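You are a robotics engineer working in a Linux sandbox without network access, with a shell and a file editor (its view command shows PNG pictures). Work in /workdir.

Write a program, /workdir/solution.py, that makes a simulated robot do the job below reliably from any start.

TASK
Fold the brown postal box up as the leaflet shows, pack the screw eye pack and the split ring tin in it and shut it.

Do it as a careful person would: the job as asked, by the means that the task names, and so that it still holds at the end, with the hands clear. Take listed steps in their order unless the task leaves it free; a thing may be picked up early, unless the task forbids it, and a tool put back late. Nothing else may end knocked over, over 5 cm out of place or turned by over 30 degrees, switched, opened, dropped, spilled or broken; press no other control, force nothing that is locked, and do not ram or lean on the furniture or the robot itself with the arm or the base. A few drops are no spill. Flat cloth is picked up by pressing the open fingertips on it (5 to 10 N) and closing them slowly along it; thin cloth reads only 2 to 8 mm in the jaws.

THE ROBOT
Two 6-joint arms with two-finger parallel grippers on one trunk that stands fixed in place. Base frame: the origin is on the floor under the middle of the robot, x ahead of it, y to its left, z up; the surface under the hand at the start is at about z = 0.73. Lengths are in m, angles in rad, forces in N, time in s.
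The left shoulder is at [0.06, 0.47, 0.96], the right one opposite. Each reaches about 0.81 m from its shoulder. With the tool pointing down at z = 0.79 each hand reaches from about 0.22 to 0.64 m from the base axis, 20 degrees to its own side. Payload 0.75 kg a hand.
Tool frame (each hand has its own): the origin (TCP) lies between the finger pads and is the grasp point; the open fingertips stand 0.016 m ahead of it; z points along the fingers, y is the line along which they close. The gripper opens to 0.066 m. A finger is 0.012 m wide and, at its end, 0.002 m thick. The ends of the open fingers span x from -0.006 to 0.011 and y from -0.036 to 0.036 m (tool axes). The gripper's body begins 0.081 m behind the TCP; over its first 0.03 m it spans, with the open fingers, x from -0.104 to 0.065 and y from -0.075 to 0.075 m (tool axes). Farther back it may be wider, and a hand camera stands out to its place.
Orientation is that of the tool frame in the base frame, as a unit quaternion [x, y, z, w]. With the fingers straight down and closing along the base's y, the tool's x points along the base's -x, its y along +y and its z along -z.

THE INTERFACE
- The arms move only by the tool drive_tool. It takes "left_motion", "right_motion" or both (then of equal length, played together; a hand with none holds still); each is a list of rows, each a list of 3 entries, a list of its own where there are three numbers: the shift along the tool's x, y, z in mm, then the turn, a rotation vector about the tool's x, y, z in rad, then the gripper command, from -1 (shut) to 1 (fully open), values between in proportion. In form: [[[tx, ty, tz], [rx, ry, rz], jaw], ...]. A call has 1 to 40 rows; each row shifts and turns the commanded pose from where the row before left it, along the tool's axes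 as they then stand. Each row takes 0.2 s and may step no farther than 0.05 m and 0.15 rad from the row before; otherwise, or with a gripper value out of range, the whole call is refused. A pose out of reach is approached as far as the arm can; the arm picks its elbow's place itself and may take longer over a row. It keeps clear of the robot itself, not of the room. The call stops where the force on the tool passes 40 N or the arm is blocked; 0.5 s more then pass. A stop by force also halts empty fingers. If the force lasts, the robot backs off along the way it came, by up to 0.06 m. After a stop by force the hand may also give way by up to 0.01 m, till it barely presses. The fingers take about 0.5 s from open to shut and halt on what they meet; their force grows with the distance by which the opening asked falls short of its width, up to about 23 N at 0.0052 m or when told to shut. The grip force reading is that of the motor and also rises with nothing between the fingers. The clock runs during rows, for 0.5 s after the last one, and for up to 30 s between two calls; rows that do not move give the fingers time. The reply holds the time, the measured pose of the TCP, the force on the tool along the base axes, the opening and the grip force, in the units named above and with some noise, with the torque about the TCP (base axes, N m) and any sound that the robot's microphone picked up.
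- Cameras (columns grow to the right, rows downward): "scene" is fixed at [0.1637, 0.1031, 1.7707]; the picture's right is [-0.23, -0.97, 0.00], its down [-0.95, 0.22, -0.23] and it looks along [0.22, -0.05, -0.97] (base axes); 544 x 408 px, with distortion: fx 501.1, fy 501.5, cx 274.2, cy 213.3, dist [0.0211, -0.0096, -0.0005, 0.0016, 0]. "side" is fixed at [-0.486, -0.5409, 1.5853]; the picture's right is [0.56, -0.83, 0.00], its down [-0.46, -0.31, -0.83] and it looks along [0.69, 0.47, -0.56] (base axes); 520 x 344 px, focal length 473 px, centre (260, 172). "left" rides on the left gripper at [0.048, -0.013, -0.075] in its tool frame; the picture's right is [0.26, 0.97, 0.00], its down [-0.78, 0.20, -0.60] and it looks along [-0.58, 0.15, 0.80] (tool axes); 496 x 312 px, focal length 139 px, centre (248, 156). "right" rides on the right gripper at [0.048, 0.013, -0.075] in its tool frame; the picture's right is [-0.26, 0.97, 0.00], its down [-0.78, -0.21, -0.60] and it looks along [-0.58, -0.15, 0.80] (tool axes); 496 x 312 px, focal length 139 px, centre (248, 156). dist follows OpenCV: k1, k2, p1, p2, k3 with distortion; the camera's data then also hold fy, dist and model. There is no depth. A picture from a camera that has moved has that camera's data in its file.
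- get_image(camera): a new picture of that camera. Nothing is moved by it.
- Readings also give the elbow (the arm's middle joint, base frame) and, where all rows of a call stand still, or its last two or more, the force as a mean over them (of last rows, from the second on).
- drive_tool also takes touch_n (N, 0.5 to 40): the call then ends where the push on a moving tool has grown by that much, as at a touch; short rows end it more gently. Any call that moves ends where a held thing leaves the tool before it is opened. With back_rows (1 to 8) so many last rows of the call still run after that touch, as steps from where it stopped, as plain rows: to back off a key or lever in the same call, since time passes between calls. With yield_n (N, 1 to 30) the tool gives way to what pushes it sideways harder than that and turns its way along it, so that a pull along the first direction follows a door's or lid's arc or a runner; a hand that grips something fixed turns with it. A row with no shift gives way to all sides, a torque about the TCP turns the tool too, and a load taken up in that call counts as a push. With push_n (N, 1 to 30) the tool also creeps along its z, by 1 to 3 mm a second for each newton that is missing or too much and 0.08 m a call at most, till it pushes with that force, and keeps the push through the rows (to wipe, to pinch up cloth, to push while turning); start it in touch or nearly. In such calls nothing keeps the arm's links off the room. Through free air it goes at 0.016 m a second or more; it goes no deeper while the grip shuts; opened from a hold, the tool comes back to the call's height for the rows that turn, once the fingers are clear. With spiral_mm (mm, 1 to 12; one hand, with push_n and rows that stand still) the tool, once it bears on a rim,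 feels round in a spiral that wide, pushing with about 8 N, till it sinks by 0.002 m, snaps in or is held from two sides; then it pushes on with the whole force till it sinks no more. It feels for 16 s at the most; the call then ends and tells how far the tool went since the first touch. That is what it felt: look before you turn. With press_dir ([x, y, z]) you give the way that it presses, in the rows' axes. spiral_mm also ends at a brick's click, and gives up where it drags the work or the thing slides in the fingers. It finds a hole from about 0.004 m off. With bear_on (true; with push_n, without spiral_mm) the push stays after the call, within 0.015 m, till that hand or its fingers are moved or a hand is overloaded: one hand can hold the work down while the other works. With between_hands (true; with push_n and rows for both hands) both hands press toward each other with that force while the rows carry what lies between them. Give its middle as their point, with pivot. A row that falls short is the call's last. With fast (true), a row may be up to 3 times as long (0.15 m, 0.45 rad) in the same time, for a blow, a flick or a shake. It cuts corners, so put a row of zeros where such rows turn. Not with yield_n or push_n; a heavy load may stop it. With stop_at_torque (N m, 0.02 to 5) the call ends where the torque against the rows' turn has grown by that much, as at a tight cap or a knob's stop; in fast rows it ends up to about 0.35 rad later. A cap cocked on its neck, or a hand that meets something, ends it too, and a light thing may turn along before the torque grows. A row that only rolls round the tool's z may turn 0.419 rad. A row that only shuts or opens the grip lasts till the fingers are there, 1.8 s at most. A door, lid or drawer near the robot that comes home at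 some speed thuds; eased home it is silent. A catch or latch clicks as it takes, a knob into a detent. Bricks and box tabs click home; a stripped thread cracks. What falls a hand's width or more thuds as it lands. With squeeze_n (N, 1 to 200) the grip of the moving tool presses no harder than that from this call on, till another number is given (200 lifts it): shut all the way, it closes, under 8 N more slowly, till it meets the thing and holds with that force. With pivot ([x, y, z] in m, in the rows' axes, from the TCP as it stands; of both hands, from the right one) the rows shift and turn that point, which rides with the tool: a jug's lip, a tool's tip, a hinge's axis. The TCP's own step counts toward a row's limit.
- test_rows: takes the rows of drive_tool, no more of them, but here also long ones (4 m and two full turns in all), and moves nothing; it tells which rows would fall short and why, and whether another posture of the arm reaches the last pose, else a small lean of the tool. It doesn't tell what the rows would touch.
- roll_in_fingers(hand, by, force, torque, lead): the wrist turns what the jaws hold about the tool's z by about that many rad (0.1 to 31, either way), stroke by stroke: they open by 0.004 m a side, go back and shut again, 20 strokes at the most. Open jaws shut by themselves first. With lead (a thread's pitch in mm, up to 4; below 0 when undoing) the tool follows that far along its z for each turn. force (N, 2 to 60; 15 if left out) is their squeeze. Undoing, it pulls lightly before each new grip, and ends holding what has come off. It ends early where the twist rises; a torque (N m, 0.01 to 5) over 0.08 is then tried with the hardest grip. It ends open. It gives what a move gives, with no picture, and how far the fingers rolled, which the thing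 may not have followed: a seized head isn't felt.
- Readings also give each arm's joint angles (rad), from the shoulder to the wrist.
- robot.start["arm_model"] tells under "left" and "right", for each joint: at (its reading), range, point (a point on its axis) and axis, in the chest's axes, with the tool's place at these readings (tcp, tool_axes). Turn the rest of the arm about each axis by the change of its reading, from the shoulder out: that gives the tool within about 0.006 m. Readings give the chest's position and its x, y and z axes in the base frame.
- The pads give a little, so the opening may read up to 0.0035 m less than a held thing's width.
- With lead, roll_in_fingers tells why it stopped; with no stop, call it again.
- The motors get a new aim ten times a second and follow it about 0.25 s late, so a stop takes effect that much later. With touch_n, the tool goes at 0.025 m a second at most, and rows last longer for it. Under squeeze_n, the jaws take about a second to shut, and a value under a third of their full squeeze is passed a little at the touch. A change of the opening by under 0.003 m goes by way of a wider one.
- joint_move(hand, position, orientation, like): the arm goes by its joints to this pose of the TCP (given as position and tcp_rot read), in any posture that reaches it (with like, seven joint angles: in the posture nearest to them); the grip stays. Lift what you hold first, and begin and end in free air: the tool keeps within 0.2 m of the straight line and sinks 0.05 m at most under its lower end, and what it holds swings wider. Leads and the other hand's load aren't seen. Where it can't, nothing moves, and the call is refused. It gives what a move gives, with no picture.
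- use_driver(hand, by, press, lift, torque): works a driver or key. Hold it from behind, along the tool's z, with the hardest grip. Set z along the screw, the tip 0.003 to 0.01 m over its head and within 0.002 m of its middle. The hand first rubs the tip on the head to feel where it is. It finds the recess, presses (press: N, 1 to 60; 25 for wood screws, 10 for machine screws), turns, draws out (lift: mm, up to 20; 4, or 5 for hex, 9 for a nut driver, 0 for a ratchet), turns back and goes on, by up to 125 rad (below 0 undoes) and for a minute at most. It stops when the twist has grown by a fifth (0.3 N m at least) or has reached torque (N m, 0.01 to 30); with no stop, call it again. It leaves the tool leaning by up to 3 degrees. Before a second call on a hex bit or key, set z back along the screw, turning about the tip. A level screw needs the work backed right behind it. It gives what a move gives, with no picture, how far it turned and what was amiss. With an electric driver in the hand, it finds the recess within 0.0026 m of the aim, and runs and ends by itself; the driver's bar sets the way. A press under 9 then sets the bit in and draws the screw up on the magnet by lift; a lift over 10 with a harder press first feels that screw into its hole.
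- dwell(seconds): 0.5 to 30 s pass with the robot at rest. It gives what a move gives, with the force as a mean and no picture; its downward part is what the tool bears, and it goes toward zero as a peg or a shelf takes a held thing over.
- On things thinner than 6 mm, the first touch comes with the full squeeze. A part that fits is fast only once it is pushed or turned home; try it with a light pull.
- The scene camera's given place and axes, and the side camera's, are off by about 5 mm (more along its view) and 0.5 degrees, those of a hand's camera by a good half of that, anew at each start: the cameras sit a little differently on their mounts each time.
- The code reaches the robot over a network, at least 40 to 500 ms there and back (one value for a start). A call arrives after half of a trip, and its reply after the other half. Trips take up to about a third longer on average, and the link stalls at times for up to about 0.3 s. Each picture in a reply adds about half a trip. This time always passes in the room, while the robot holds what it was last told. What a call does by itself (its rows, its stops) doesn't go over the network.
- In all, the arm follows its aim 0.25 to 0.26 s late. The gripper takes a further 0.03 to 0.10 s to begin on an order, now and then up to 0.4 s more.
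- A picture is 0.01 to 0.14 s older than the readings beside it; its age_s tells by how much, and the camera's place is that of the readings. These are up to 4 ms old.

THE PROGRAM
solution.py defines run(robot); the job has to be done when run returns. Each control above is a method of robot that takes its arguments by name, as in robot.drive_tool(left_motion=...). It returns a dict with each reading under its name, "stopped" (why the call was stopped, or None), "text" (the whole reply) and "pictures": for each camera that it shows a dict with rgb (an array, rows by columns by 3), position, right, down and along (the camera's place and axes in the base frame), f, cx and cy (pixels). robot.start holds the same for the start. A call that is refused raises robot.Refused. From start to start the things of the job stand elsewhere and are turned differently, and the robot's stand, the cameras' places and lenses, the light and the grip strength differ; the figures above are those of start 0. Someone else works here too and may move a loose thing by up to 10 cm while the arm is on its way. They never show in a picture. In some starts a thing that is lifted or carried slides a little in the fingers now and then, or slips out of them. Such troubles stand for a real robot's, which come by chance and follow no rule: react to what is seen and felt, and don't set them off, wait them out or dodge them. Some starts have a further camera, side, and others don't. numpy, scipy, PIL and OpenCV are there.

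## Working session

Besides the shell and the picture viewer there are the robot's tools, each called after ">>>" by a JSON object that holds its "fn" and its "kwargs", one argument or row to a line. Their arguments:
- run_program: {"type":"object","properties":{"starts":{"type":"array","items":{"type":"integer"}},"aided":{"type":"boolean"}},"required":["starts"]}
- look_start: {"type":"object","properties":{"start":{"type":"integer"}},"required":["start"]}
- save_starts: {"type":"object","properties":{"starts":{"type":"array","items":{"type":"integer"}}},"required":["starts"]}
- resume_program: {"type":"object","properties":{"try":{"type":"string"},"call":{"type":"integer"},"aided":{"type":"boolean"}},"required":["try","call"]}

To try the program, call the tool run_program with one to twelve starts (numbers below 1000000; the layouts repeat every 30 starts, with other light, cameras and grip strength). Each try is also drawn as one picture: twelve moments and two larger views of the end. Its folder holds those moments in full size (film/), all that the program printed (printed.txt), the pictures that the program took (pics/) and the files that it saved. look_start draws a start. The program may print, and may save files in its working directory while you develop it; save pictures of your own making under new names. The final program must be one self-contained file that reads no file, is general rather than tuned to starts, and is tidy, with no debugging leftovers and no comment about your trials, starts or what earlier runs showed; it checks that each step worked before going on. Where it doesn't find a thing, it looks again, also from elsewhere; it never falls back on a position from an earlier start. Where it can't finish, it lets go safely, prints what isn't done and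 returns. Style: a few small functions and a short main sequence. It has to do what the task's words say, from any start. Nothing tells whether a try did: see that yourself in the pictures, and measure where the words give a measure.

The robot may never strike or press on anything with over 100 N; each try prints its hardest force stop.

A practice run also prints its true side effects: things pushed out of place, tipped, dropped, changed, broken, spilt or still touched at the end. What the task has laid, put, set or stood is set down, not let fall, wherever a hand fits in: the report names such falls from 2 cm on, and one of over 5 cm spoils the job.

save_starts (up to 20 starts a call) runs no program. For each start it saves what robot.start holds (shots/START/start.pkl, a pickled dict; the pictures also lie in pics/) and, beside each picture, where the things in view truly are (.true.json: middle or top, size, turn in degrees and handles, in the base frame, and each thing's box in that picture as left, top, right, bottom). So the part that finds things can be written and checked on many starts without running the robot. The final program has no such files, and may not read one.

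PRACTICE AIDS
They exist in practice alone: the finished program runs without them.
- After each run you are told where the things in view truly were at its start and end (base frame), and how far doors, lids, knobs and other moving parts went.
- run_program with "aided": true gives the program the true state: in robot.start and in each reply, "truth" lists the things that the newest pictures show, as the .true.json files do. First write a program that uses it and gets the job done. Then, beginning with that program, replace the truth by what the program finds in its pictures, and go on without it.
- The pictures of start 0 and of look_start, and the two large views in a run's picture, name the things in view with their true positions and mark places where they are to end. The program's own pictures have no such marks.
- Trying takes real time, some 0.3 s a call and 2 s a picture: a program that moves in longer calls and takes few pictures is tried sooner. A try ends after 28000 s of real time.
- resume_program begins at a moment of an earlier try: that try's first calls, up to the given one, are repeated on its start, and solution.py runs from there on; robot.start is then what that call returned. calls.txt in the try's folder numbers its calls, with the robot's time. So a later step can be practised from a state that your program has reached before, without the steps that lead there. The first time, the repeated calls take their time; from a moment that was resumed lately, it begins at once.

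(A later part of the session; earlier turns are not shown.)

```bash
cd /workdir && cat src/c_motion.py src/d_setup.py src/e_drag.py src/f_fold.py
```

```text
# ------------------------------------------------------------------------------------ moving
# A Key is where a tool is meant to be, with its jaw command and the force that it is to exert.
# It is reached along a straight line in steps of `step` mm a row, or by the joints if that is None.
# A Stance is a way to hold the tool in the box frame; `finger` picks the fingertip that is steered
# (0 for the point between them).

Key = namedtuple("Key", "p R jaw force step")
Stance = namedtuple("Stance", "along across jaw finger")
STROKE = 66.0
SEEN = 110  # edge points that must agree for the box to count as found


class Stopped(Failed):
    """A move was cut short."""


def jaw_for(width):
    return min(2 * width / STROKE - 1, 1)


class Arm:
    def __init__(self, name, state):
        self.name, self.side, self.state = name, SIDE[name], state
        self.joints = self.read_pose = self.width = self.told = self.aim = None

    def read(self, reply):
        self.read_pose = (1000 * np.array(reply[f"{self.name}_position"]),
                          Rotation.from_quat(reply[f"{self.name}_tcp_rot"]).as_matrix())
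        self.joints = np.delete(reply[f"{self.name}_joint angles"], 2)
        self.width = 1000 * reply[f"{self.name}_grip_width"]

    def offsets(self):
        return self.state[self.name][:6]

    def pose(self):
        return forward(self.side, self.joints + self.offsets())

    def restart(self, told, jaw):
        """Go on from where the arm is, which was commanded to the pose `told`."""
        self.told, self.aim = told, Key(*self.pose(), jaw, np.zeros(3), None)

    def waypoints(self, keys):
        """True joint angles, jaw command and force for each row on the way through these keys."""
        q, rows = inverse(self.side, *self.aim[:2]), []
        for last, key in zip([self.aim] + keys, keys):
            turn, start = rotvec(last.R.T @ key.R), q
            needs = [1, np.linalg.norm(key.p - last.p) / (key.step or 40), np.linalg.norm(turn) / 0.12,
                     np.linalg.norm(key.force - last.force) / 5, abs(key.jaw - last.jaw) * 1.5]
            if key.step is None:
                goal = inverse(self.side, key.p, key.R)
                needs.append(abs(goal - start).max() / 0.16)
            for t in np.linspace(0, 1, int(np.ceil(max(needs))) + 1)[1:]:
                if key.step is None:
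                    q = start + t * (goal - start)
                else:
                    q = inverse(self.side, last.p + t * (key.p - last.p), last.R @ rot(t * turn))
                rows.append((q, last.jaw + t * (key.jaw - last.jaw), last.force + t * (key.force - last.force)))
        return rows

    def commands(self, keys):
        """The poses to command, allowing for the readings' errors, joint friction and softness."""
        lag = self.joints - inverse(self.side, *self.told)
        last, poses = inverse(self.side, *self.aim[:2]), []
        for q, jaw, force in self.waypoints(keys):
            yielded, (rising, falling) = give(self.side, q, force), friction_band(self.side, q)
            moving = abs(q - last) > 8e-4
            urge, last = np.where(moving, q - last, yielded), np.where(moving, q, last)
            lag = np.where(urge > 8e-4, rising, np.where(urge < -8e-4, falling, np.clip(lag, rising, falling)))
            poses.append((*forward(self.side, q - self.offsets() - lag + yielded), jaw))
        return poses


def relative_rows(start, poses, splits):
    """drive_tool rows from the pose `start` through these poses, each step cut into equal parts."""
    rows = []
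    for (p0, R0, *_), (p1, R1, jaw), parts in zip([start] + poses, poses, splits):
        turn = rotvec(R0.T @ R1) / parts
        rows += [[((R0 @ rot(i * turn)).T @ (p1 - p0) / parts).tolist(), turn.tolist(), float(np.clip(jaw, -1, 1))]
                 for i in range(parts)]
    return rows


def parts_needed(start, poses):
    return [int(max(np.linalg.norm(p1 - p0) / 48, np.linalg.norm(rotvec(R0.T @ R1)) / 0.145)) + 1
            for (p0, R0, *_), (p1, R1, _) in zip([start] + poses, poses)]


class Cell:
    """The robot with what is known of its arms, its cameras and the box."""

    def __init__(self, robot):
        self.robot, self.state = robot, new_state()
        self.arms = [Arm(name, self.state) for name in SIDE]
        self.sounds = ""

    @property
    def front(self):
        """The arm on the side of the box's front wall."""
        return self.arms[self.state["mirror"] < 0]

    @property
    def back(self):
        """The arm on the side of the lid."""
        return self.arms[self.state["mirror"] > 0]

    def read(self, reply):
        self.sounds += reply.get("heard") or ""
        for arm in self.arms:
            arm.read(reply)

    def jump(self, arm, p, R):
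        """Move by the robot's own joint move, after which the commanded pose is known exactly."""
        like = inverse(arm.side, p, R)
        self.read(self.robot.joint_move(
            hand=arm.name, position=(p / 1000).tolist(), like=np.insert(like, 2, 0).tolist(),
            orientation=Rotation.from_matrix(R).as_quat().tolist()))
        arm.restart((p, R), arm.aim.jaw if arm.aim else 1)

    def move(self, plans, **options):
        """Take each arm through its keys; the arms move together."""
        poses = {arm: arm.commands(keys) for arm, keys in plans.items()}
        length = max(map(len, poses.values()))
        poses = {arm: track + track[-1:] * (length - len(track)) for arm, track in poses.items()}
        splits = np.max([parts_needed(arm.told, track) for arm, track in poses.items()], 0)
        rows = {f"{arm.name}_motion": relative_rows(arm.told, track, splits) for arm, track in poses.items()}
        for first in range(0, splits.sum(), 40):
            reply = self.robot.drive_tool(**{name: r[first:first + 40] for name, r in rows.items()}, **options)
            self.read(reply)
            if reply["stopped"]:
                for arm in plans:
                    arm.restart(arm.read_pose, min(arm.aim.jaw, jaw_for(arm.width)))
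                raise Stopped(reply["stopped"])
        for arm, keys in plans.items():
            arm.told, arm.aim = poses[arm][-1][:2], keys[-1]

    def wait(self, seconds):
        self.read(self.robot.dwell(seconds=seconds))

    def finger_offset(self, finger, width):
        return TIP + self.state["mirror"] * finger * (width / 2 + 1) * Y

    def key(self, stance, tip, step=None, force=(0, 0, 0)):
        """The key that puts the stance's fingertip at this point of the box frame."""
        frame, origin = box_frame(self.state)
        R = axes(frame @ stance.along, self.state["mirror"] * frame @ stance.across)
        offset = self.finger_offset(stance.finger, STROKE * (stance.jaw + 1) / 2)
        return Key(origin + frame @ tip - R @ offset, R, stance.jaw, frame @ force, step)

    def tip(self, arm, finger=0):
        """Where a fingertip is in the box frame."""
        (frame, origin), (p, R) = box_frame(self.state), arm.pose()
        return (p + R @ self.finger_offset(finger, arm.width) - origin) @ frame

    def view(self, name):
        picture = self.robot.get_image(camera=name)["pictures"][name]
        return make_view(name, picture, next((arm.joints for arm in self.arms if arm.name == name), None))

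    def views(self):
        """New pictures of the scene camera and of the hands that are not pressing on the card."""
        return [self.view("scene")] + [self.view(arm.name) for arm in self.arms if not arm.aim.force.any()]

    def look(self, *creases):
        """Find the box and the angles of these creases in new pictures, which are returned."""
        views = self.views()
        if observe(views, self.state, creases) < SEEN:
            search_round(views, self.state)
            if observe(views, self.state, creases) < SEEN:
                raise Failed("the box is not in sight")
        return views


def free_key(p, R, jaw=1, step=None):
    return Key(np.array(p, float), R, jaw, np.zeros(3), step)


def rest_key(arm):
    return free_key([315, 320 * arm.side, 930], axes([0.22, -0.35 * arm.side, -1], Y))


def shifted(cell, key, shift, step=None):
    """A key moved in the box frame, and exerting no force."""
    return key._replace(p=key.p + box_frame(cell.state)[0] @ shift, step=step, force=np.zeros(3))


def lift_off(cell, arm):
    """Take the force off, ease the fingers off what is between them and raise the hand straight up."""
    free, rise = shifted(cell, arm.aim, 0 * Z), TABLE + 140 - arm.aim.p[2]
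    if arm.width > 3:
        free = free._replace(jaw=jaw_for(arm.width + 8))
    if rise > 15:
        cell.move({arm: [free, shifted(cell, free, 12 * Z, 6), shifted(cell, free, rise * Z, 30)]})


def retire(cell):
    """Move the hands out of the way; one that holds the card down is the last to let go."""
    for arm in sorted(cell.arms, key=lambda arm: np.linalg.norm(arm.aim.force)):
        lift_off(cell, arm)
    for arm in (cell.back, cell.front):
        if np.linalg.norm(arm.aim.p - rest_key(arm).p) > 1:
            cell.move({arm: [rest_key(arm)]})


# ------------------------------------------------------------------------------ getting ready

# From the blank's middle: ahead, toward the hand's own side, height; the tool's lean; its roll.
SURVEY = [((0, 120, 170), (0, -0.2), 0.2), ((20, 100, 90), (-0.05, -0.7), 1.2),
          ((-20, 20, 90), (0.6, -0.05), -0.2), ((0, 200, 80), (-0.3, -0.1), -0.9),
          ((-50, 200, 90), (0, 0.1), 1.3)]


def survey_key(cell, arm, shift, lean, roll):
    frame, origin = box_frame(cell.state)
    p = origin + 50 * frame[:, 1] + np.multiply(shift, [1, arm.side, 1])
    p[0] = np.clip(p[0], 300, 420)
    R = axes([lean[0], lean[1] * arm.side, -1], rot(-arm.side * roll * Z) @ Y)
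    while np.linalg.norm(p - HAND * R[:, 2] - shoulder(arm.side)) > 570:
        p += 10 * unit((shoulder(arm.side) - p) * [1, 1, 0])
    return free_key(p, R)


def rough_offsets(view, state):
    """Bring a hand's first picture near enough to the blank for its edges to be matched."""
    for joint in (4, 3, 5, 0) * 2:
        choose([view], state, [{view.name: state[view.name] + step * np.eye(12)[joint]}
                               for step in np.linspace(-0.08, 0.08, 11) / (3 if joint == 0 else 1)])


def calibrate(cell):
    """Find the blank, and learn the errors of the arms and cameras from pictures of it."""
    state, views = cell.state, [cell.view("scene")]
    state.update(new_state())
    if find_blank(views, state) < 60:
        raise Failed("the flat box is not in sight")
    finders, zero = (card_edges, finger_edges), new_state()
    for arm in cell.arms:
        seen = []
        for station in SURVEY:
            cell.move({arm: [survey_key(cell, arm, *station)] * 2})
            seen.append(cell.view(arm.name))
            if len(seen) == 1:
                rough_offsets(seen[0], state)
            fit(seen, state, {arm.name: ARM_SPREAD}, {arm.name: zero[arm.name]}, (12, 6, 3), finders)
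        cell.move({arm: [rest_key(arm)]})
        views += seen
    spreads = {"left": ARM_SPREAD, "right": ARM_SPREAD, "scene": SCENE_SPREAD}
    agreeing = fit(views, state, {**spreads, "place": [30, 30, 3]}, {name: zero[name] for name in spreads},
                   (4, 3, 2, 2), finders)
    measured = state["place"]
    cell.look()
    if agreeing < 1000 or np.linalg.norm((state["place"] - measured) * [1, 1, 3]) > 8:
        raise Failed("the pictures of the flat box do not agree")


def reaching(arm, tip, across=Y):
    """Tool axes for this fingertip place: upright, or leaning as far as the reach calls for."""
    out = (tip - shoulder(arm.side)) * [1, 1, 0]
    lean = np.clip((np.linalg.norm(out) - 480) / 6, 0, 33)
    return axes(polar(lean) @ [-Z, unit(out)], across)


def tip_key(arm, tip, step=None, force=(0, 0, 0)):
    R = reaching(arm, tip)
    return Key(tip - R @ TIP, R, -1, np.array(force, float), step)


def on_blank(state, place, points):
    frame, origin = box_frame({**state, "place": place})
    return origin + points @ frame.T


def drag_point(cell, arm, goal):
    """The point of flat card that this hand reaches best at both ends of a drag."""
    tray = cell.state["front wall"] > 45
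    rows = range(130, 240 if tray else 285, 20) if arm is cell.back else (-15, 0) if tray else range(-170, -50, 20)
    points = np.array([(x, y, CARD) for x in ((-20, 0, 20) if tray else (-60, 0, 60)) for y in rows])
    best = np.array([370, 170 * arm.side, TABLE])
    costs = [np.linalg.norm((on_blank(cell.state, place, points) - best) * [2, 1, 0], axis=1)
             for place in (cell.state["place"], goal)]
    return points[np.max(costs, 0).argmin()]


def drag(cell, goal, press=8, pull=0.4):
    """Slide the blank to a place under two fingertips."""
    start, plans = cell.state["place"], {}
    change = goal - start
    change[2] = (change[2] + 180) % 360 - 180
    count = int(max(np.linalg.norm(change[:2]) + 4 * abs(change[2]), 30) / 10)
    places = [start + t * change for t in np.linspace(0, 1, count + 1)]
    for arm in cell.arms:
        point = drag_point(cell, arm, goal)
        plans[arm] = [on_blank(cell.state, place, point) for place in places]
    cell.move({arm: [tip_key(arm, tips[0] + 90 * Z), tip_key(arm, tips[0] + 10 * Z, 20)]
               for arm, tips in plans.items()})
    cell.move({arm: [tip_key(arm, tips[0], 4), tip_key(arm, tips[0], 4, -press * Z)]
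               + [tip_key(arm, tip, 50, press * (pull * unit(tip - last) - Z)) for last, tip in zip(tips, tips[1:])]
               for arm, tips in plans.items()})
    cell.move({arm: [tip_key(arm, tips[-1], 4), tip_key(arm, tips[-1] + 90 * Z, 25)] for arm, tips in plans.items()})
    cell.state["place"] = places[-1]


# ------------------------------------------------------------------------------------ folding

# A flat flap: where along its crease it is taken, how far out its edge lies, the crease's length,
# the tool's lean along the crease and the direction of the tool's y.
Flap = namedtuple("Flap", "name shift length crease lean across")
STIFFNESS = 1.5  # N mm of bending moment for each mm of crease
SPRING_BACK = 50  # degrees
TILT = 8


def stance(lean_x, lean_y, across, jaw=-1, finger=0):
    return Stance(np.array([lean_x, lean_y, -1.0]), across, jaw, finger)


def hold(cell, arm, stance, spot, force=22):
    """Press the card on the table with the shut fingers."""
    spot = np.array([*spot, CARD + 3])
    cell.move({arm: [cell.key(stance, spot + 110 * Z), cell.key(stance, spot + 15 * Z, 25),
                     cell.key(stance, spot, 4), cell.key(stance, spot, 4, -force * Z)]})


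def outward(flap, degrees):
    """The direction in which a flap points from its crease when folded by this much."""
    return polar(degrees) @ [PANELS[flap.name].out, Z]


def crease_point(flap):
    part = PANELS[flap.name]
    return part.hinge + flap.shift * abs(np.cross(part.out, Z))


def astride(flap, tilt=TILT):
    """Open fingers across a flap, the outer one lower."""
    out = PANELS[flap.name].out
    turn = rot(np.radians(-tilt) * np.cross(out, Z))
    return Stance(turn @ (flap.lean * abs(np.cross(out, Z)) - Z), turn @ flap.across, 1, np.sign(out @ flap.across))


def land(cell, arm, stance, tip):
    cell.move({arm: [cell.key(stance, tip + 80 * Z), cell.key(stance, tip + 9 * Z, 25), cell.key(stance, tip, 2)]})


def flick(cell, arm, flap, press=13):
    """Raise a flat flap by a fingertip's friction on its edge, which leaves it a little bent."""
    stance = astride(flap)

    def edge(angle):
        return crease_point(flap) + (flap.length + 1.5) * outward(flap, angle) + 1.5 * Z

    out = outward(flap, 0)
    land(cell, arm, stance, edge(0) + 6 * out)
    cell.move({arm: [cell.key(stance, edge(0), 2, -down * Z - share * press * out)
                     for down, share in ((4, 0), (4, 0.4), (4, 0.7), (4, 1), (8, 1), (8, 1), (4, 1))]})
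    cell.move({arm: [cell.key(stance, edge(a), 50, -press * outward(flap, a)) for a in range(18, 73, 18)]
               + [cell.key(stance, edge(66), 20), cell.key(stance, edge(66) + 40 * Z, 20)]})


def bend_to(cell, arm, key_at, angle_of, angles, approach=()):
    """Push a flap through these angles, and keep it at the last one till the crease has yielded."""
    cell.move({arm: [*approach, *map(key_at, angles)]})
    asked = peak = angles[-1]
    for _ in range(4):
        asked += np.clip(peak - angle_of(), -4, 8)
        cell.move({arm: [key_at(asked)] * 7})


def fold_over(cell, arm, flap, peak, depth=13, narrowest=1):
    """Fold a slightly raised flap beyond upright, so that it springs back to about upright."""
    stance, start = astride(flap), cell.state[flap.name]
    radius = flap.length - depth

    def tip_at(angle):
        face = max(angle, 90 - TILT)
        tip = crease_point(flap) + flap.length * outward(flap, angle) - depth * outward(flap, face)
        return np.maximum(tip - 2.5 * outward(flap, face + 90), [-np.inf, -np.inf, 5])

    def key_at(angle):
        bending = STIFFNESS * flap.crease / radius * np.clip((angle - start) / SPRING_BACK, 0, 1)
        grip = 6 * np.clip((70 - angle) / 40, 0, 1)
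        return cell.key(stance._replace(jaw=np.interp(angle, [50, 120], [1, narrowest])), tip_at(angle), 50,
                        bending * outward(flap, angle + 90) - grip * outward(flap, angle))

    def angle_of():
        tip = cell.tip(arm, stance.finger) - crease_point(flap)
        return np.degrees(np.arctan2(tip[2], tip @ outward(flap, 0)) + 2.5 / radius)

    land(cell, arm, stance, tip_at(start) + 7 * outward(flap, 0))
    bend_to(cell, arm, key_at, angle_of, [start] * 2 + list(np.linspace(start, peak, 16)))
    back = [key_at(a)._replace(force=np.zeros(3)) for a in np.linspace(peak, 65, 6)]
    cell.move({arm: back + [back[-1]._replace(p=back[-1].p + 50 * Z, step=25)]})


def fold_ear(cell, arm, side, end, finger, start, peak):
    """Swing an ear of a standing side inward with the outer (-1) or, farther, the inner (1) finger."""
    crease, radius = np.array([96.5 * side, 63 * end, 18]), 45

    def pointing(angle):
        return polar(angle) @ [end * Y, -side * X]

    def key_at(angle, rise=0, force=1.8):
        push, inset = pointing(angle + 90), radius * polar(angle)[1]
        width = min(inset + np.interp(angle, [100, peak], [21, 7]), STROKE) if finger > 0 else 50
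        tip = crease + radius * pointing(angle) - (2.5 + 4 * abs(push[1])) * push + rise * Z
        return cell.key(stance(0, -0.45 * end, -end * X, jaw_for(width), finger * side * end), tip, 30,
                        force * np.clip(angle / 90, 0, 1) * push)

    def angle_of():
        tip = cell.tip(arm, finger * side * end) - crease
        return 90 + np.degrees(np.arctan2(tip @ pointing(180), tip @ pointing(90)) + 5.5 / radius)

    bend_to(cell, arm, key_at, angle_of, np.linspace(start, peak, 15), [key_at(start, 65)._replace(step=None)])
    cell.move({arm: [key_at(a, force=0) for a in np.linspace(peak, peak / 2 - 10, 6)] + [key_at(peak / 2 - 10, 65, 0)]})


def square_up(cell, arm, side):
    """Push a standing side inward, so that its crease's friction keeps it upright."""
    touch = cell.key(stance(0, 0.3, -Y), [101 * side, -35, 48], 5, -3.5 * side * X)
    cell.move({arm: [shifted(cell, touch, [25 * side, 0, 45]), shifted(cell, touch, 25 * side * X, 20),
                     shifted(cell, touch, 0 * X, 6), *[touch] * 5,
                     shifted(cell, touch, 17 * side * X, 8), shifted(cell, touch, [17 * side, 0, 45], 20)]})
```

```bash
cd /workdir && cat src/g_roll.py src/h_lid.py src/i_items.py src/j_job.py; cat dev/harness.py; cat tmp/tr.py; cat dev/build.sh
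```

```text
def roll_keys(cell, start):
    """Keys that raise the front wall with the inner finger and roll the inner wall over and down."""
    foot, keys = PANELS["front wall"].hinge, []

    def up(angle):
        return polar(angle) @ [-Y, Z]

    def add(tip, tilt, width, force):
        pose = Stance(-up(90 - tilt), -Y, jaw_for(width), -1)
        keys.append(cell.key(pose, tip, 30, force))

    for angle in np.linspace(start, 90, 10):
        tilt, depth = np.interp(angle, [30, 90], [44, 28]), np.interp(angle, [60, 90], [20, 11])
        tip = foot + 123 * up(angle) - depth * up(max(angle, 115 - tilt)) - 3 * up(angle + 90)
        add(np.maximum(tip, [-np.inf, -np.inf, 6]), tilt, 0,
            2 * min(1, (angle - start) / SPRING_BACK) * up(angle + 90) - 3 * np.clip((70 - angle) / 40, 0, 1) * up(angle))
    path = [(93, roll, 47) for roll in range(10, 71, 10)] + [(90, 76, 45), (87, 80, 44), (84, 84, 43)]
    path += [(np.interp(roll, [110, 170], [84, 89]), roll, np.interp(roll, [110, 180], [43, 52])) for roll in range(90, 181, 10)]
    for wall, roll, radius in path:
        top = foot + 59 * up(wall)
        tip = top + 6.5 * up(wall + roll / 2) + radius * up(wall + roll) - 2.5 * up(wall + roll + 90)
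        width = min(roll, tip[1] - top[1] + np.interp(roll, [100, 150, 180], [14, 3, 1]))
        push = np.interp(roll, [0, 130, 170], [2, 5, 0]) * up(wall + roll + 90)
        add(tip, np.interp(roll, [0, 70], [28, 0]), width, push - np.interp(roll, [120, 170], [0, 6]) * Z)
    return keys



def press_ridge(cell, arm, force, lean=0.0):
    """Press on the top of the double front wall."""
    pose, ridge = stance(0, lean, -X, -0.3), np.array([0, -63.5 + 2 * lean, 64 + 3 * lean])
    cell.move({arm: [cell.key(pose, ridge + 50 * Z), cell.key(pose, ridge + 8 * Z, 20), cell.key(pose, ridge, 3)]
               + [cell.key(pose, ridge, 3, -force * Z)] * 2})


def rising(angle):
    """The direction of the back wall, lid or flap when turned up this far from the table."""
    return polar(angle) @ [Y, Z]


def lid_point(wall, lid, radius):
    return PANELS["back wall"].hinge + 59.5 * rising(wall) + radius * rising(wall + lid)


def lid_key(cell, wall, lid, radius, force, jaw=-1):
    """The key whose upper finger holds the lid at these angles, this far from its crease."""
    face = max(wall + lid, 70)
    tip = lid_point(wall, lid, 122.5) - (122.5 - radius) * rising(face) - 3 * rising(face + 90)
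    return cell.key(stance(0, -0.93, -Y, jaw, 1), np.maximum(tip, [-np.inf, -np.inf, 10]), 30,
                    force * rising(wall + lid + 90))


def cradle_key(cell, lid, force=3, gap=1):
    """One finger on the lid, the other behind the back wall."""
    return lid_key(cell, 90, lid, (47.5 - gap) / polar(lid)[1] - 3 / np.tan(np.radians(lid)), force, 1)


def flap_key(cell, lid, flap, force=3):
    turn = 90 + lid + flap
    tip = lid_point(90, lid, 122.5) + 28 * rising(turn) - 5 * rising(turn + 90)
    return cell.key(stance(0, 1, -X, -0.3), tip, 30, force * rising(turn + 90))


def lift_key(cell, turn):
    """The key that lifts the lid by pushing on the foot of its half-folded flap."""
    tip = lid_point(0.47 * turn, 0.53 * turn, 122.5) + 10 * rising(turn + 64) - 2 * rising(turn + 154)
    return cell.key(stance(0, -0.93, -Y, -1, 1), tip, 30, min(2, turn / 10) * rising(turn + 154))

# ------------------------------------------------------------------------------------ packing

# A thing to pack: its width in the jaws, whether they must take it across, and its place in the box.
Item = namedtuple("Item", "name find width oblong spot")
PACK = Item("screw eye pack", find_pack, 48, True, (-32, 6, CARD))
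TIN = Item("split ring tin", find_tin, 54, False, (33, 6, CARD))
LOOKOUTS = [(290, 350, 930), (380, 230, 960), (400, 500, 920)]
GRIP_HEIGHT = 4.5
SURE = 0.5  # the score from which a thing counts as found


def level(degrees):
    return np.r_[polar(degrees), 0]


def bearing(arm, point):
    """The direction and the distance of a point from the arm's shoulder, seen from above."""
    x, y = point[:2] - shoulder(arm.side)[:2]
    return np.degrees(np.arctan2(y, x)), np.hypot(x, y)


def facing(arm, point, line=None):
    """The hand's heading at a point: away from its shoulder, or the like way along a line."""
    away, _ = bearing(arm, point)
    return away if line is None else away + (line - away + 90) % 180 - 90


def grip_key(point, heading, lean, jaw, rise=0, step=None):
    """The key with the fingers round a thing that lies at this point, or this far above it."""
    R = axes(polar(lean) @ [-Z, level(heading)], level(heading + 90))
    return free_key(point + (GRIP_HEIGHT + rise) * Z - R @ TIP, R, jaw, step)


def locate(cell, item):
    """The place (x, y, turn) of a thing, looked for from one lookout after another."""
    for lookout in LOOKOUTS:
        cell.move({arm: [free_key(np.multiply(lookout, [1, arm.side, 1]), axes(-Z, Y))] for arm in cell.arms})
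        score, place = max((item.find(view, cell.state) for view in cell.views()), key=lambda match: match[0])
        if score > SURE:
            return place
    raise Failed(f"the {item.name} is not in sight")


def holds(arm, item):
    return abs(arm.width - item.width + 2) < 5


def pick(cell, item, place):
    """Take hold of a thing, following it by the hand's camera; returns the arm and the hand's lean."""
    arm = cell.arms[int(place[1] < 0)]

    def key(jaw, rise=0, step=None):
        point = np.r_[place[:2], TABLE]
        return grip_key(point, facing(arm, point, place[2] if item.oblong else None), lean, jaw, rise, step)

    for _ in range(4):
        lean = np.clip((bearing(arm, place)[1] - 540) / 4, 0, 25)
        cell.move({arm: [key(1, 85)] * 2})
        before, (score, place) = place, item.find(cell.view(arm.name), cell.state)
        if score < SURE:
            break
        if np.linalg.norm((place - before)[:2]) < 15:
            cell.move({arm: [key(1, 30, 20), key(1, 22, 8), key(1, 0, 6), key(1)]})
            cell.move({arm: [key(-1)] * 3}, squeeze_n=200)
            if holds(arm, item):
                return arm, lean
            cell.move({arm: [key(1)] * 2})
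            raise Failed(f"the fingers missed the {item.name}")
    raise Failed(f"the {item.name} is not where it was seen")


def carry(cell, item, place, goal, height, line=None):
    """Pick a thing up, take it to the goal at this height and set it down, lengthwise along a line."""
    arm, lean = pick(cell, item, place)
    heading, ajar = facing(arm, goal, line), jaw_for(item.width + 7)

    def key(jaw, rise=0, step=None):
        return grip_key(goal, heading, lean, jaw, rise, step)

    cell.move({arm: [shifted(cell, arm.aim, height * Z, 15), key(-1, height, 25), key(-1, height)]})
    if not holds(arm, item):
        raise Failed(f"the {item.name} slipped out of the fingers")
    cell.move({arm: [key(-1, 10, 15), key(-1, 0, 4), key(-1)._replace(force=-3 * Z)]})
    if not holds(arm, item):
        raise Failed(f"the {item.name} slipped out of the fingers")
    cell.move({arm: [key(ajar)] * 3 + [key(ajar, 20, 7), key(ajar, 110, 20)]})


def clear_away(cell, item):
    """Move a thing to the table's side if it lies where the box is to be folded."""
    place = locate(cell, item)
    if abs(place[1]) < 400:
        carry(cell, item, place, np.array([420, np.sign(place[1]) * 480, TABLE]), 14)


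def in_box(cell, place):
    frame, origin = box_frame(cell.state)
    return (abs((place[:2] - origin[:2]) @ frame[:2, :2]) < [70, 40]).all()


def pack(cell, item):
    place = locate(cell, item)
    if not in_box(cell, place):
        frame, origin = box_frame(cell.state)
        carry(cell, item, place, origin + frame @ item.spot, 80, cell.state["place"][2] + 90)
        retire(cell)
        if not in_box(cell, locate(cell, item)):
            raise Failed(f"the {item.name} is not in the box")


# ---------------------------------------------------------------------------------- the steps

def get_ready(cell):
    for arm in cell.arms:
        cell.jump(arm, *rest_key(arm)[:2])
    calibrate(cell)


def bring(cell, x, y, turn):
    """Slide the box to where both hands can work on it."""
    mirror = cell.state["mirror"]
    goal = np.array([x, mirror * y, 90 + mirror * (turn - 90)], float)
    for _ in range(4):
        off = goal - cell.state["place"]
        if np.linalg.norm(off[:2]) < 9 and abs((off[2] + 180) % 360 - 180) < 3.5:
            return
        drag(cell, goal)
        retire(cell)
        cell.look()
    raise Failed("the box does not slide into place")


def loosen(cell, arm, flap):
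    """Flick a flat flap till it stands clear of the table."""
    for _ in range(5):
        if cell.state[flap.name] >= 8:
            return
        flick(cell, arm, flap)
        cell.state[flap.name] = 12
        cell.look(flap.name)
    raise Failed(f"the {flap.name} does not come off the table")


def fold_side(cell, flap, spot, peak):
    hold(cell, cell.back, stance(0, -0.6, level(150)), spot)
    loosen(cell, cell.front, flap)
    fold_over(cell, cell.front, flap, peak)
    cell.state.update({name: -30 for name, part in PANELS.items() if part.parent == flap.name})


def fold_ears(cell, end):
    """Fold both ears at the lid's end (1) or at the front (-1) inward."""
    arm, holder = (cell.back, cell.front)[::end]
    hold(cell, holder, stance(0, 0.6 * end, level(90 - 60 * end)), (0, -45 * end), 15)
    for side in (1, -1):
        fold_ear(cell, arm, side, end, -1, -48, 115)
        fold_ear(cell, arm, side, end, 1, 25, 152)
    if end < 0:
        for side in (1, -1):
            square_up(cell, arm, side)


def roll_front(cell):
    """Raise the front wall, roll the inner wall over the ears and pinch the two together."""
    arm = cell.front
    hold(cell, cell.back, stance(0, -1.05, level(120)), (0, 25), 24)
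    loosen(cell, arm, Flap("front wall", 0, 123, 190, 0, -Y))
    keys = roll_keys(cell, cell.state["front wall"])
    cell.move({arm: [shifted(cell, keys[0], [0, -14, 90]), shifted(cell, keys[0], -14 * Y, 20)]})
    cell.move({arm: keys}, squeeze_n=200)
    with suppress(Stopped):
        cell.move({arm: [keys[-1]._replace(jaw=-1)] * 4})
    cell.move({arm: [shifted(cell, keys[-1], 0 * Z)._replace(jaw=jaw_for(26))] * 4})


def lock_tabs(cell):
    """Press the double wall down till both its tabs have clicked into the base."""
    if cell.sounds.count("click") < 2:
        press_ridge(cell, cell.front, 24)
    if cell.sounds.count("click") < 2:
        raise Failed("the tabs have not clicked home")


def fold_on_lid(cell, flap, holding, spot, peak):
    hold(cell, cell.front, holding, spot)
    loosen(cell, cell.back, flap)
    fold_over(cell, cell.back, flap, peak, narrowest=-0.2)


def raise_lid(cell):
    """Lift the lid off the table, stand the back wall up and cradle both in the open fingers."""
    arm, first = cell.back, lift_key(cell, 0)
    cell.move({arm: [shifted(cell, first, [0, 40, 80]), shifted(cell, first, 25 * Y, 20), first._replace(step=5)]
               + [lift_key(cell, turn) for turn in [*np.linspace(0, 75, 14), *[75] * 10]]})
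    cell.move({arm: [shifted(cell, lift_key(cell, turn), 0 * Z, 30) for turn in np.linspace(75, 10, 7)]
               + [shifted(cell, first, [0, 10, 5], 20)]})
    path = [*np.linspace((8, 8, 95, 0), (88, 30, 80, 1.5), 14), (90, 36, 70, 2), (90, 42, 60, 2), (90, 47, 48, 2)]
    cell.move({arm: [lid_key(cell, *point) for point in path]
               + [cradle_key(cell, lid, 3, gap) for lid, gap in ((47, 13), (54, 10), (54, 1), (54, 1))]})


def shut(cell):
    """Close the lid while the other hand bends the flap in behind the front wall."""
    front, back = cell.front, cell.back
    press_ridge(cell, front, 20, 1)
    raise_lid(cell)
    before = flap_key(cell, 54, 60)
    cell.move({front: [shifted(cell, key, shift, step) for key, shift, step in (
        (front.aim, [0, 0, 0], None), (front.aim, [0, -30, 10], 10), (front.aim, [0, -50, 50], 20),
        (before, [0, -30, 20], 20), (before, [0, -5, 10], 20))]})
    cell.move({front: [flap_key(cell, 54, flap, force) for flap, force in np.linspace((60, 0), (114, 3), 8)]})
    lids = np.linspace(54, 74, 8)
    cell.move({front: [flap_key(cell, lid, 114) for lid in lids], back: [cradle_key(cell, lid) for lid in lids]})
    cell.move({front: [shifted(cell, front.aim, [0, -15, 3], 5), shifted(cell, front.aim, [0, -50, 40], 20)]})
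    cell.move({back: [cradle_key(cell, lid, 4) for lid in (77, 81, 85, 88, 90, 90)]})
    cell.move({back: [cradle_key(cell, 90, 10)] * 3})
    cell.wait(5)
    cell.move({back: [shifted(cell, back.aim, shift, step) for shift, step in (
        ([0, 0, 0], None), ([0, 8, 8], 2), ([0, 60, 100], 15))]})


# A step: what it is for, where the box must lie for it, what is done, and the angles that the
# creases which it folds are to have afterward.
Step = namedtuple("Step", "name place act creases")
STEPS = [
    Step("find the flat box", None, get_ready, {}),
    Step("make room beside the pack", None, lambda cell: clear_away(cell, PACK), {}),
    Step("make room beside the tin", None, lambda cell: clear_away(cell, TIN), {}),
    Step("fold up the far side", (375, 50, 180), lambda cell: fold_side(
        cell, Flap("far side", 0, 59, 126, 0.6, -X), (45, 25), 156), {"far side": 90}),
    Step("fold up the near side", (418, 0, 174), lambda cell: fold_side(
        cell, Flap("near side", 0, 59, 126, 0.4, -X), (-45, 25), 152), {"near side": 90}),
    Step("fold in the back ears", (385, 20, 180), lambda cell: fold_ears(cell, 1),
         {"near back ear": 87, "far back ear": 87}),
    Step("fold in the front ears", (385, 20, 180), lambda cell: fold_ears(cell, -1),
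         {"near front ear": 87, "far front ear": 87}),
    Step("roll the front wall over", (385, 20, 180), roll_front,
         {"front wall": 90, "wall top": 85, "inner wall": 95}),
    Step("lock the front wall's tabs", None, lock_tabs, {}),
    Step("fold up the near wing", (408, 120, 180), lambda cell: fold_on_lid(
        cell, Flap("near wing", 205, 51.4, 110, -0.7, X), stance(-0.3, 0.7, X), (-30, 188), 158),
        {"near wing": 96}),
    Step("fold up the far wing", (385, 110, 180), lambda cell: fold_on_lid(
        cell, Flap("far wing", 205, 51.4, 110, -0.5, X), stance(-0.4, 0.5, level(75)), (22, 195), 158),
        {"far wing": 96}),
    Step("fold up the flap", (385, 110, 180), lambda cell: fold_on_lid(
        cell, Flap("flap", -15, 51, 175, 0.3, Y), stance(-0.9, 0.5, level(165)), (10, 178), 105),
        {"flap": 62}),
    Step("pack the screw eye pack", (360, 0, 180), lambda cell: pack(cell, PACK), {}),
    Step("pack the split ring tin", None, lambda cell: pack(cell, TIN), {}),
    Step("shut the lid", None, shut, {"back wall": 89, "lid": 91, "flap": 88})]


def attempt(cell, step):
    """Try a step once; returns what went wrong, if anything."""
    try:
        try:
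            if step.place:
                bring(cell, *step.place)
            step.act(cell)
        finally:
            retire(cell)
            cell.state.update(step.creases)
            cell.look(*step.creases)
    except (Failed, cell.robot.Refused) as trouble:
        return str(trouble)
    for name, angle in step.creases.items():
        if cell.state[name] < angle - 20:
            return f"the {name} stands at {cell.state[name]:.0f} degrees"
    return None


import sys,os,pickle,copy,re,traceback; sys.path.insert(0,'/workdir/dev')
import sol
from sol import *
np.set_printoptions(precision=1,suppress=True,linewidth=200)
def short(n):
    n=n.replace('brown postal box ','').replace('brown postal ','').replace('right ','near ').replace('left ','far ').replace('lid wing','wing').replace('lid flap','flap')
    return n
def log(*a):
    if Dev.dry: print(*a)
    else:
        with open('log.txt','a') as f: print(*a,file=f)
def abbr(n): return ''.join(w[0] for w in n.split()) if ' ' in n and 'wing' not in n else n.replace(' ','')
class Proxy:
    def __init__(s,robot): s._r=robot;s.start=robot.start;s.Refused=robot.Refused;s.calls=0;s.truth={};s.log=[];s.last=None;s.take(robot.start);s.cell=None;s.note=None
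    def take(s,r):
        for t in r.get('truth',[]): s.truth[short(t['name'])]=t
        if 'left_force' in r: s.last=r
    def __getattr__(s,name):
        f=getattr(s._r,name)
        def call(**k):
            r=f(**k);s.calls+=1;s.take(r)
            e=dict(kind=name,args=k,r=r,call=s.calls)
            if name=='get_image' and s.cell: e.update(state=copy.deepcopy(s.cell.state),joints={a.name:a.joints for a in s.cell.arms},creases=s.note,pressing=[a.name for a in s.cell.arms if a.aim and a.aim.force.any()]);s.note=None
            s.log.append(e)
            bad=[l for l in r['text'].split('\n') if re.search('reach|ound|heard|short|click|thud',l)]
            if r.get('stopped') or bad: log('  !',s.calls,r.get('stopped'),bad)
            return r
        return call
class Dev(Cell):
    dry=False
    def __init__(s,robot,resume=None):
        px=Proxy(robot);Cell.__init__(s,px);s.marks={}
        if resume:
            st=pickle.load(open(f'/workdir/runs/{resume[0]}/marks.pkl','rb'))[resume[1]]
            px.calls,tr,px.last=st.pop('_px');px.truth={**tr,**px.truth};s.__dict__.update(st)
        px.cell=s
        if s.dry: robot.attach(s)
    def mark(s,name):
        d={k:v for k,v in s.__dict__.items() if k not in('robot','marks')}
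        d['_px']=(s.robot.calls,s.robot.truth,{k:v for k,v in s.robot.last.items() if k!='pictures'})
        s.marks[name]=copy.deepcopy(d);pickle.dump(s.marks,open('marks.pkl','wb'));log('MARK',name,'call',s.robot.calls,'t',round(s.robot.last['time']))
    def save(s): pickle.dump(s.robot.log,open('log.pkl','wb'))
    def force(s,arm): return np.array(s.robot.last[arm.name+'_force'])@box_frame(s.state)[0]
    def tplace(s):
        b=s.robot.truth['box'];return np.r_[np.array(b['centre'][:2])*1000,b['yaw']]
    def tangles(s):
        A={n:t['now'] for n,t in s.robot.truth.items() if 'now' in t}
        if s.state['mirror']<0: A={n.replace('near','@').replace('far','near').replace('@','far'):v for n,v in A.items()}
        return A
    def err(s):
        d=s.tplace()-s.state['place'];d[2]=(d[2]+180)%360-180;d[:2]=np.r_[d[:2],0]@box_frame(s.state)[0][:,:2];return d
    def look(s,*cr):
        s.robot.note=cr
        try: V=Cell.look(s,*cr)
        except Failed: log('  look FAILED',s.robot.calls);raise
        if not s.dry and 'box' in s.robot.truth:
            A=s.tangles();old=getattr(s,'shown',{});s.shown=A
            log('  look',s.robot.calls,s.state['place'].round(),'off',s.err(),' '.join(f"{abbr(n)}={A.get(n,-99):.0f}"+(f"/{s.state[n]:.0f}" if n in cr else '') for n in PANELS if n in cr or abs(A.get(n,0)-old.get(n,0))>2),*(['TILT',s.robot.truth['box']['tilt']] if s.robot.truth['box']['tilt']>1 else []))
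        return V
    def show(s,tag='',cams=None,sync=False):
        if s.dry: return
        for c in cams if cams is not None else ('scene','left','right') if sync else ('scene',): s.view(c)
        A=s.tangles()
        print(tag,' '.join(f"{''.join(w[0] for w in n.split()) if ' ' in n and 'wing' not in n else n.replace(' ','')}={v:.0f}" for n,v in sorted(A.items()) if abs(v)>.6),'| off',s.err(),'tilt',s.robot.truth['box']['tilt'])
        if sync: s.state.update(A)
def harness(main,resume=None):
    def run(robot):
        c=Dev(robot,resume)
        try: main(c)
        except Exception: print(traceback.format_exc()[-700:])
        finally: c.save()
    return run

_pick,_locate=sol.pick,sol.locate
def titem(c,item):
    t=c.robot.truth.get(item.name);return np.r_[np.array(t['centre'])*1000-[0,0,730],t['yaw'],t['tilt']] if t else None
def locate(c,item):
    p=_locate(c,item);log('  locate',c.robot.calls,item.name,p,titem(c,item));return p
def pick(c,item,place):
    r=_pick(c,item,place);log('  pick',c.robot.calls,'w',round(r[0].width,1),'tip',r[0].pose()[0]+r[0].pose()[1]@TIP-[0,0,730],titem(c,item));return r
sol.locate,sol.pick=locate,pick
def job(first=0,last=99,tries=3):
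    def main(c):
        for i,step in enumerate(sol.STEPS):
            if not first<=i<=last: continue
            for t in range(tries):
                log(f'[{i}]',step.name);tr=sol.attempt(c,step)
                if tr is None: break
                log('  TROUBLE',tr)
            else: print('failed at',i,tr);return
            c.mark(i+1)
        if not c.dry and 'box' in c.robot.truth: log('END',' '.join(f'{abbr(n)}={v:.0f}' for n,v in sorted(c.tangles().items())))
        print('done')
    return main
# trace: tr.py RUN from to names...   (tip in the box frame, force, true angles)
import sys,pickle; sys.path.insert(0,'/workdir/dev')
from harness import *
L=pickle.load(open(f'runs/{sys.argv[1]}/log.pkl','rb'));i0,i1=int(sys.argv[2]),int(sys.argv[3]);T={}
for k,e in enumerate(L):
    for t in e['r'].get('truth',[]): T[short(t['name'])]=t
    if not i0<=e['call']<=i1 or e['kind']=='get_image': continue
    st=next((x['state'] for x in L[k:] if 'state' in x),None) or [x['state'] for x in L if 'state' in x][-1];c=Cell(None);c.state.update(st);c.read(e['r'])
    A={n:t['now'] for n,t in T.items() if 'now' in t}
    if st['mirror']<0: A={n.replace('near','@').replace('far','near').replace('@','far'):v for n,v in A.items()}
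    A={abbr(n):v for n,v in A.items()};txt=''
    for a in c.arms:
        if a.name+'_motion' in e['args']: txt+=f" {'F' if a is c.front else 'B'}{len(e['args'][a.name+'_motion'])} {c.tip(a).round()} w{a.width:.0f} {(np.array(e['r'][a.name+'_force'])@box_frame(st)[0]).round()}"
    print(e['call'],txt.replace('. ',' ').replace('.]',']'),' '.join(f'{n}={A.get(n,-99):.0f}' for n in sys.argv[4:]),e['r'].get('heard') or '',(e['r']['stopped'] or '')[:50])
#!/bin/bash
cd /workdir; cat src/[a-z]_*.py > dev/sol.py
```

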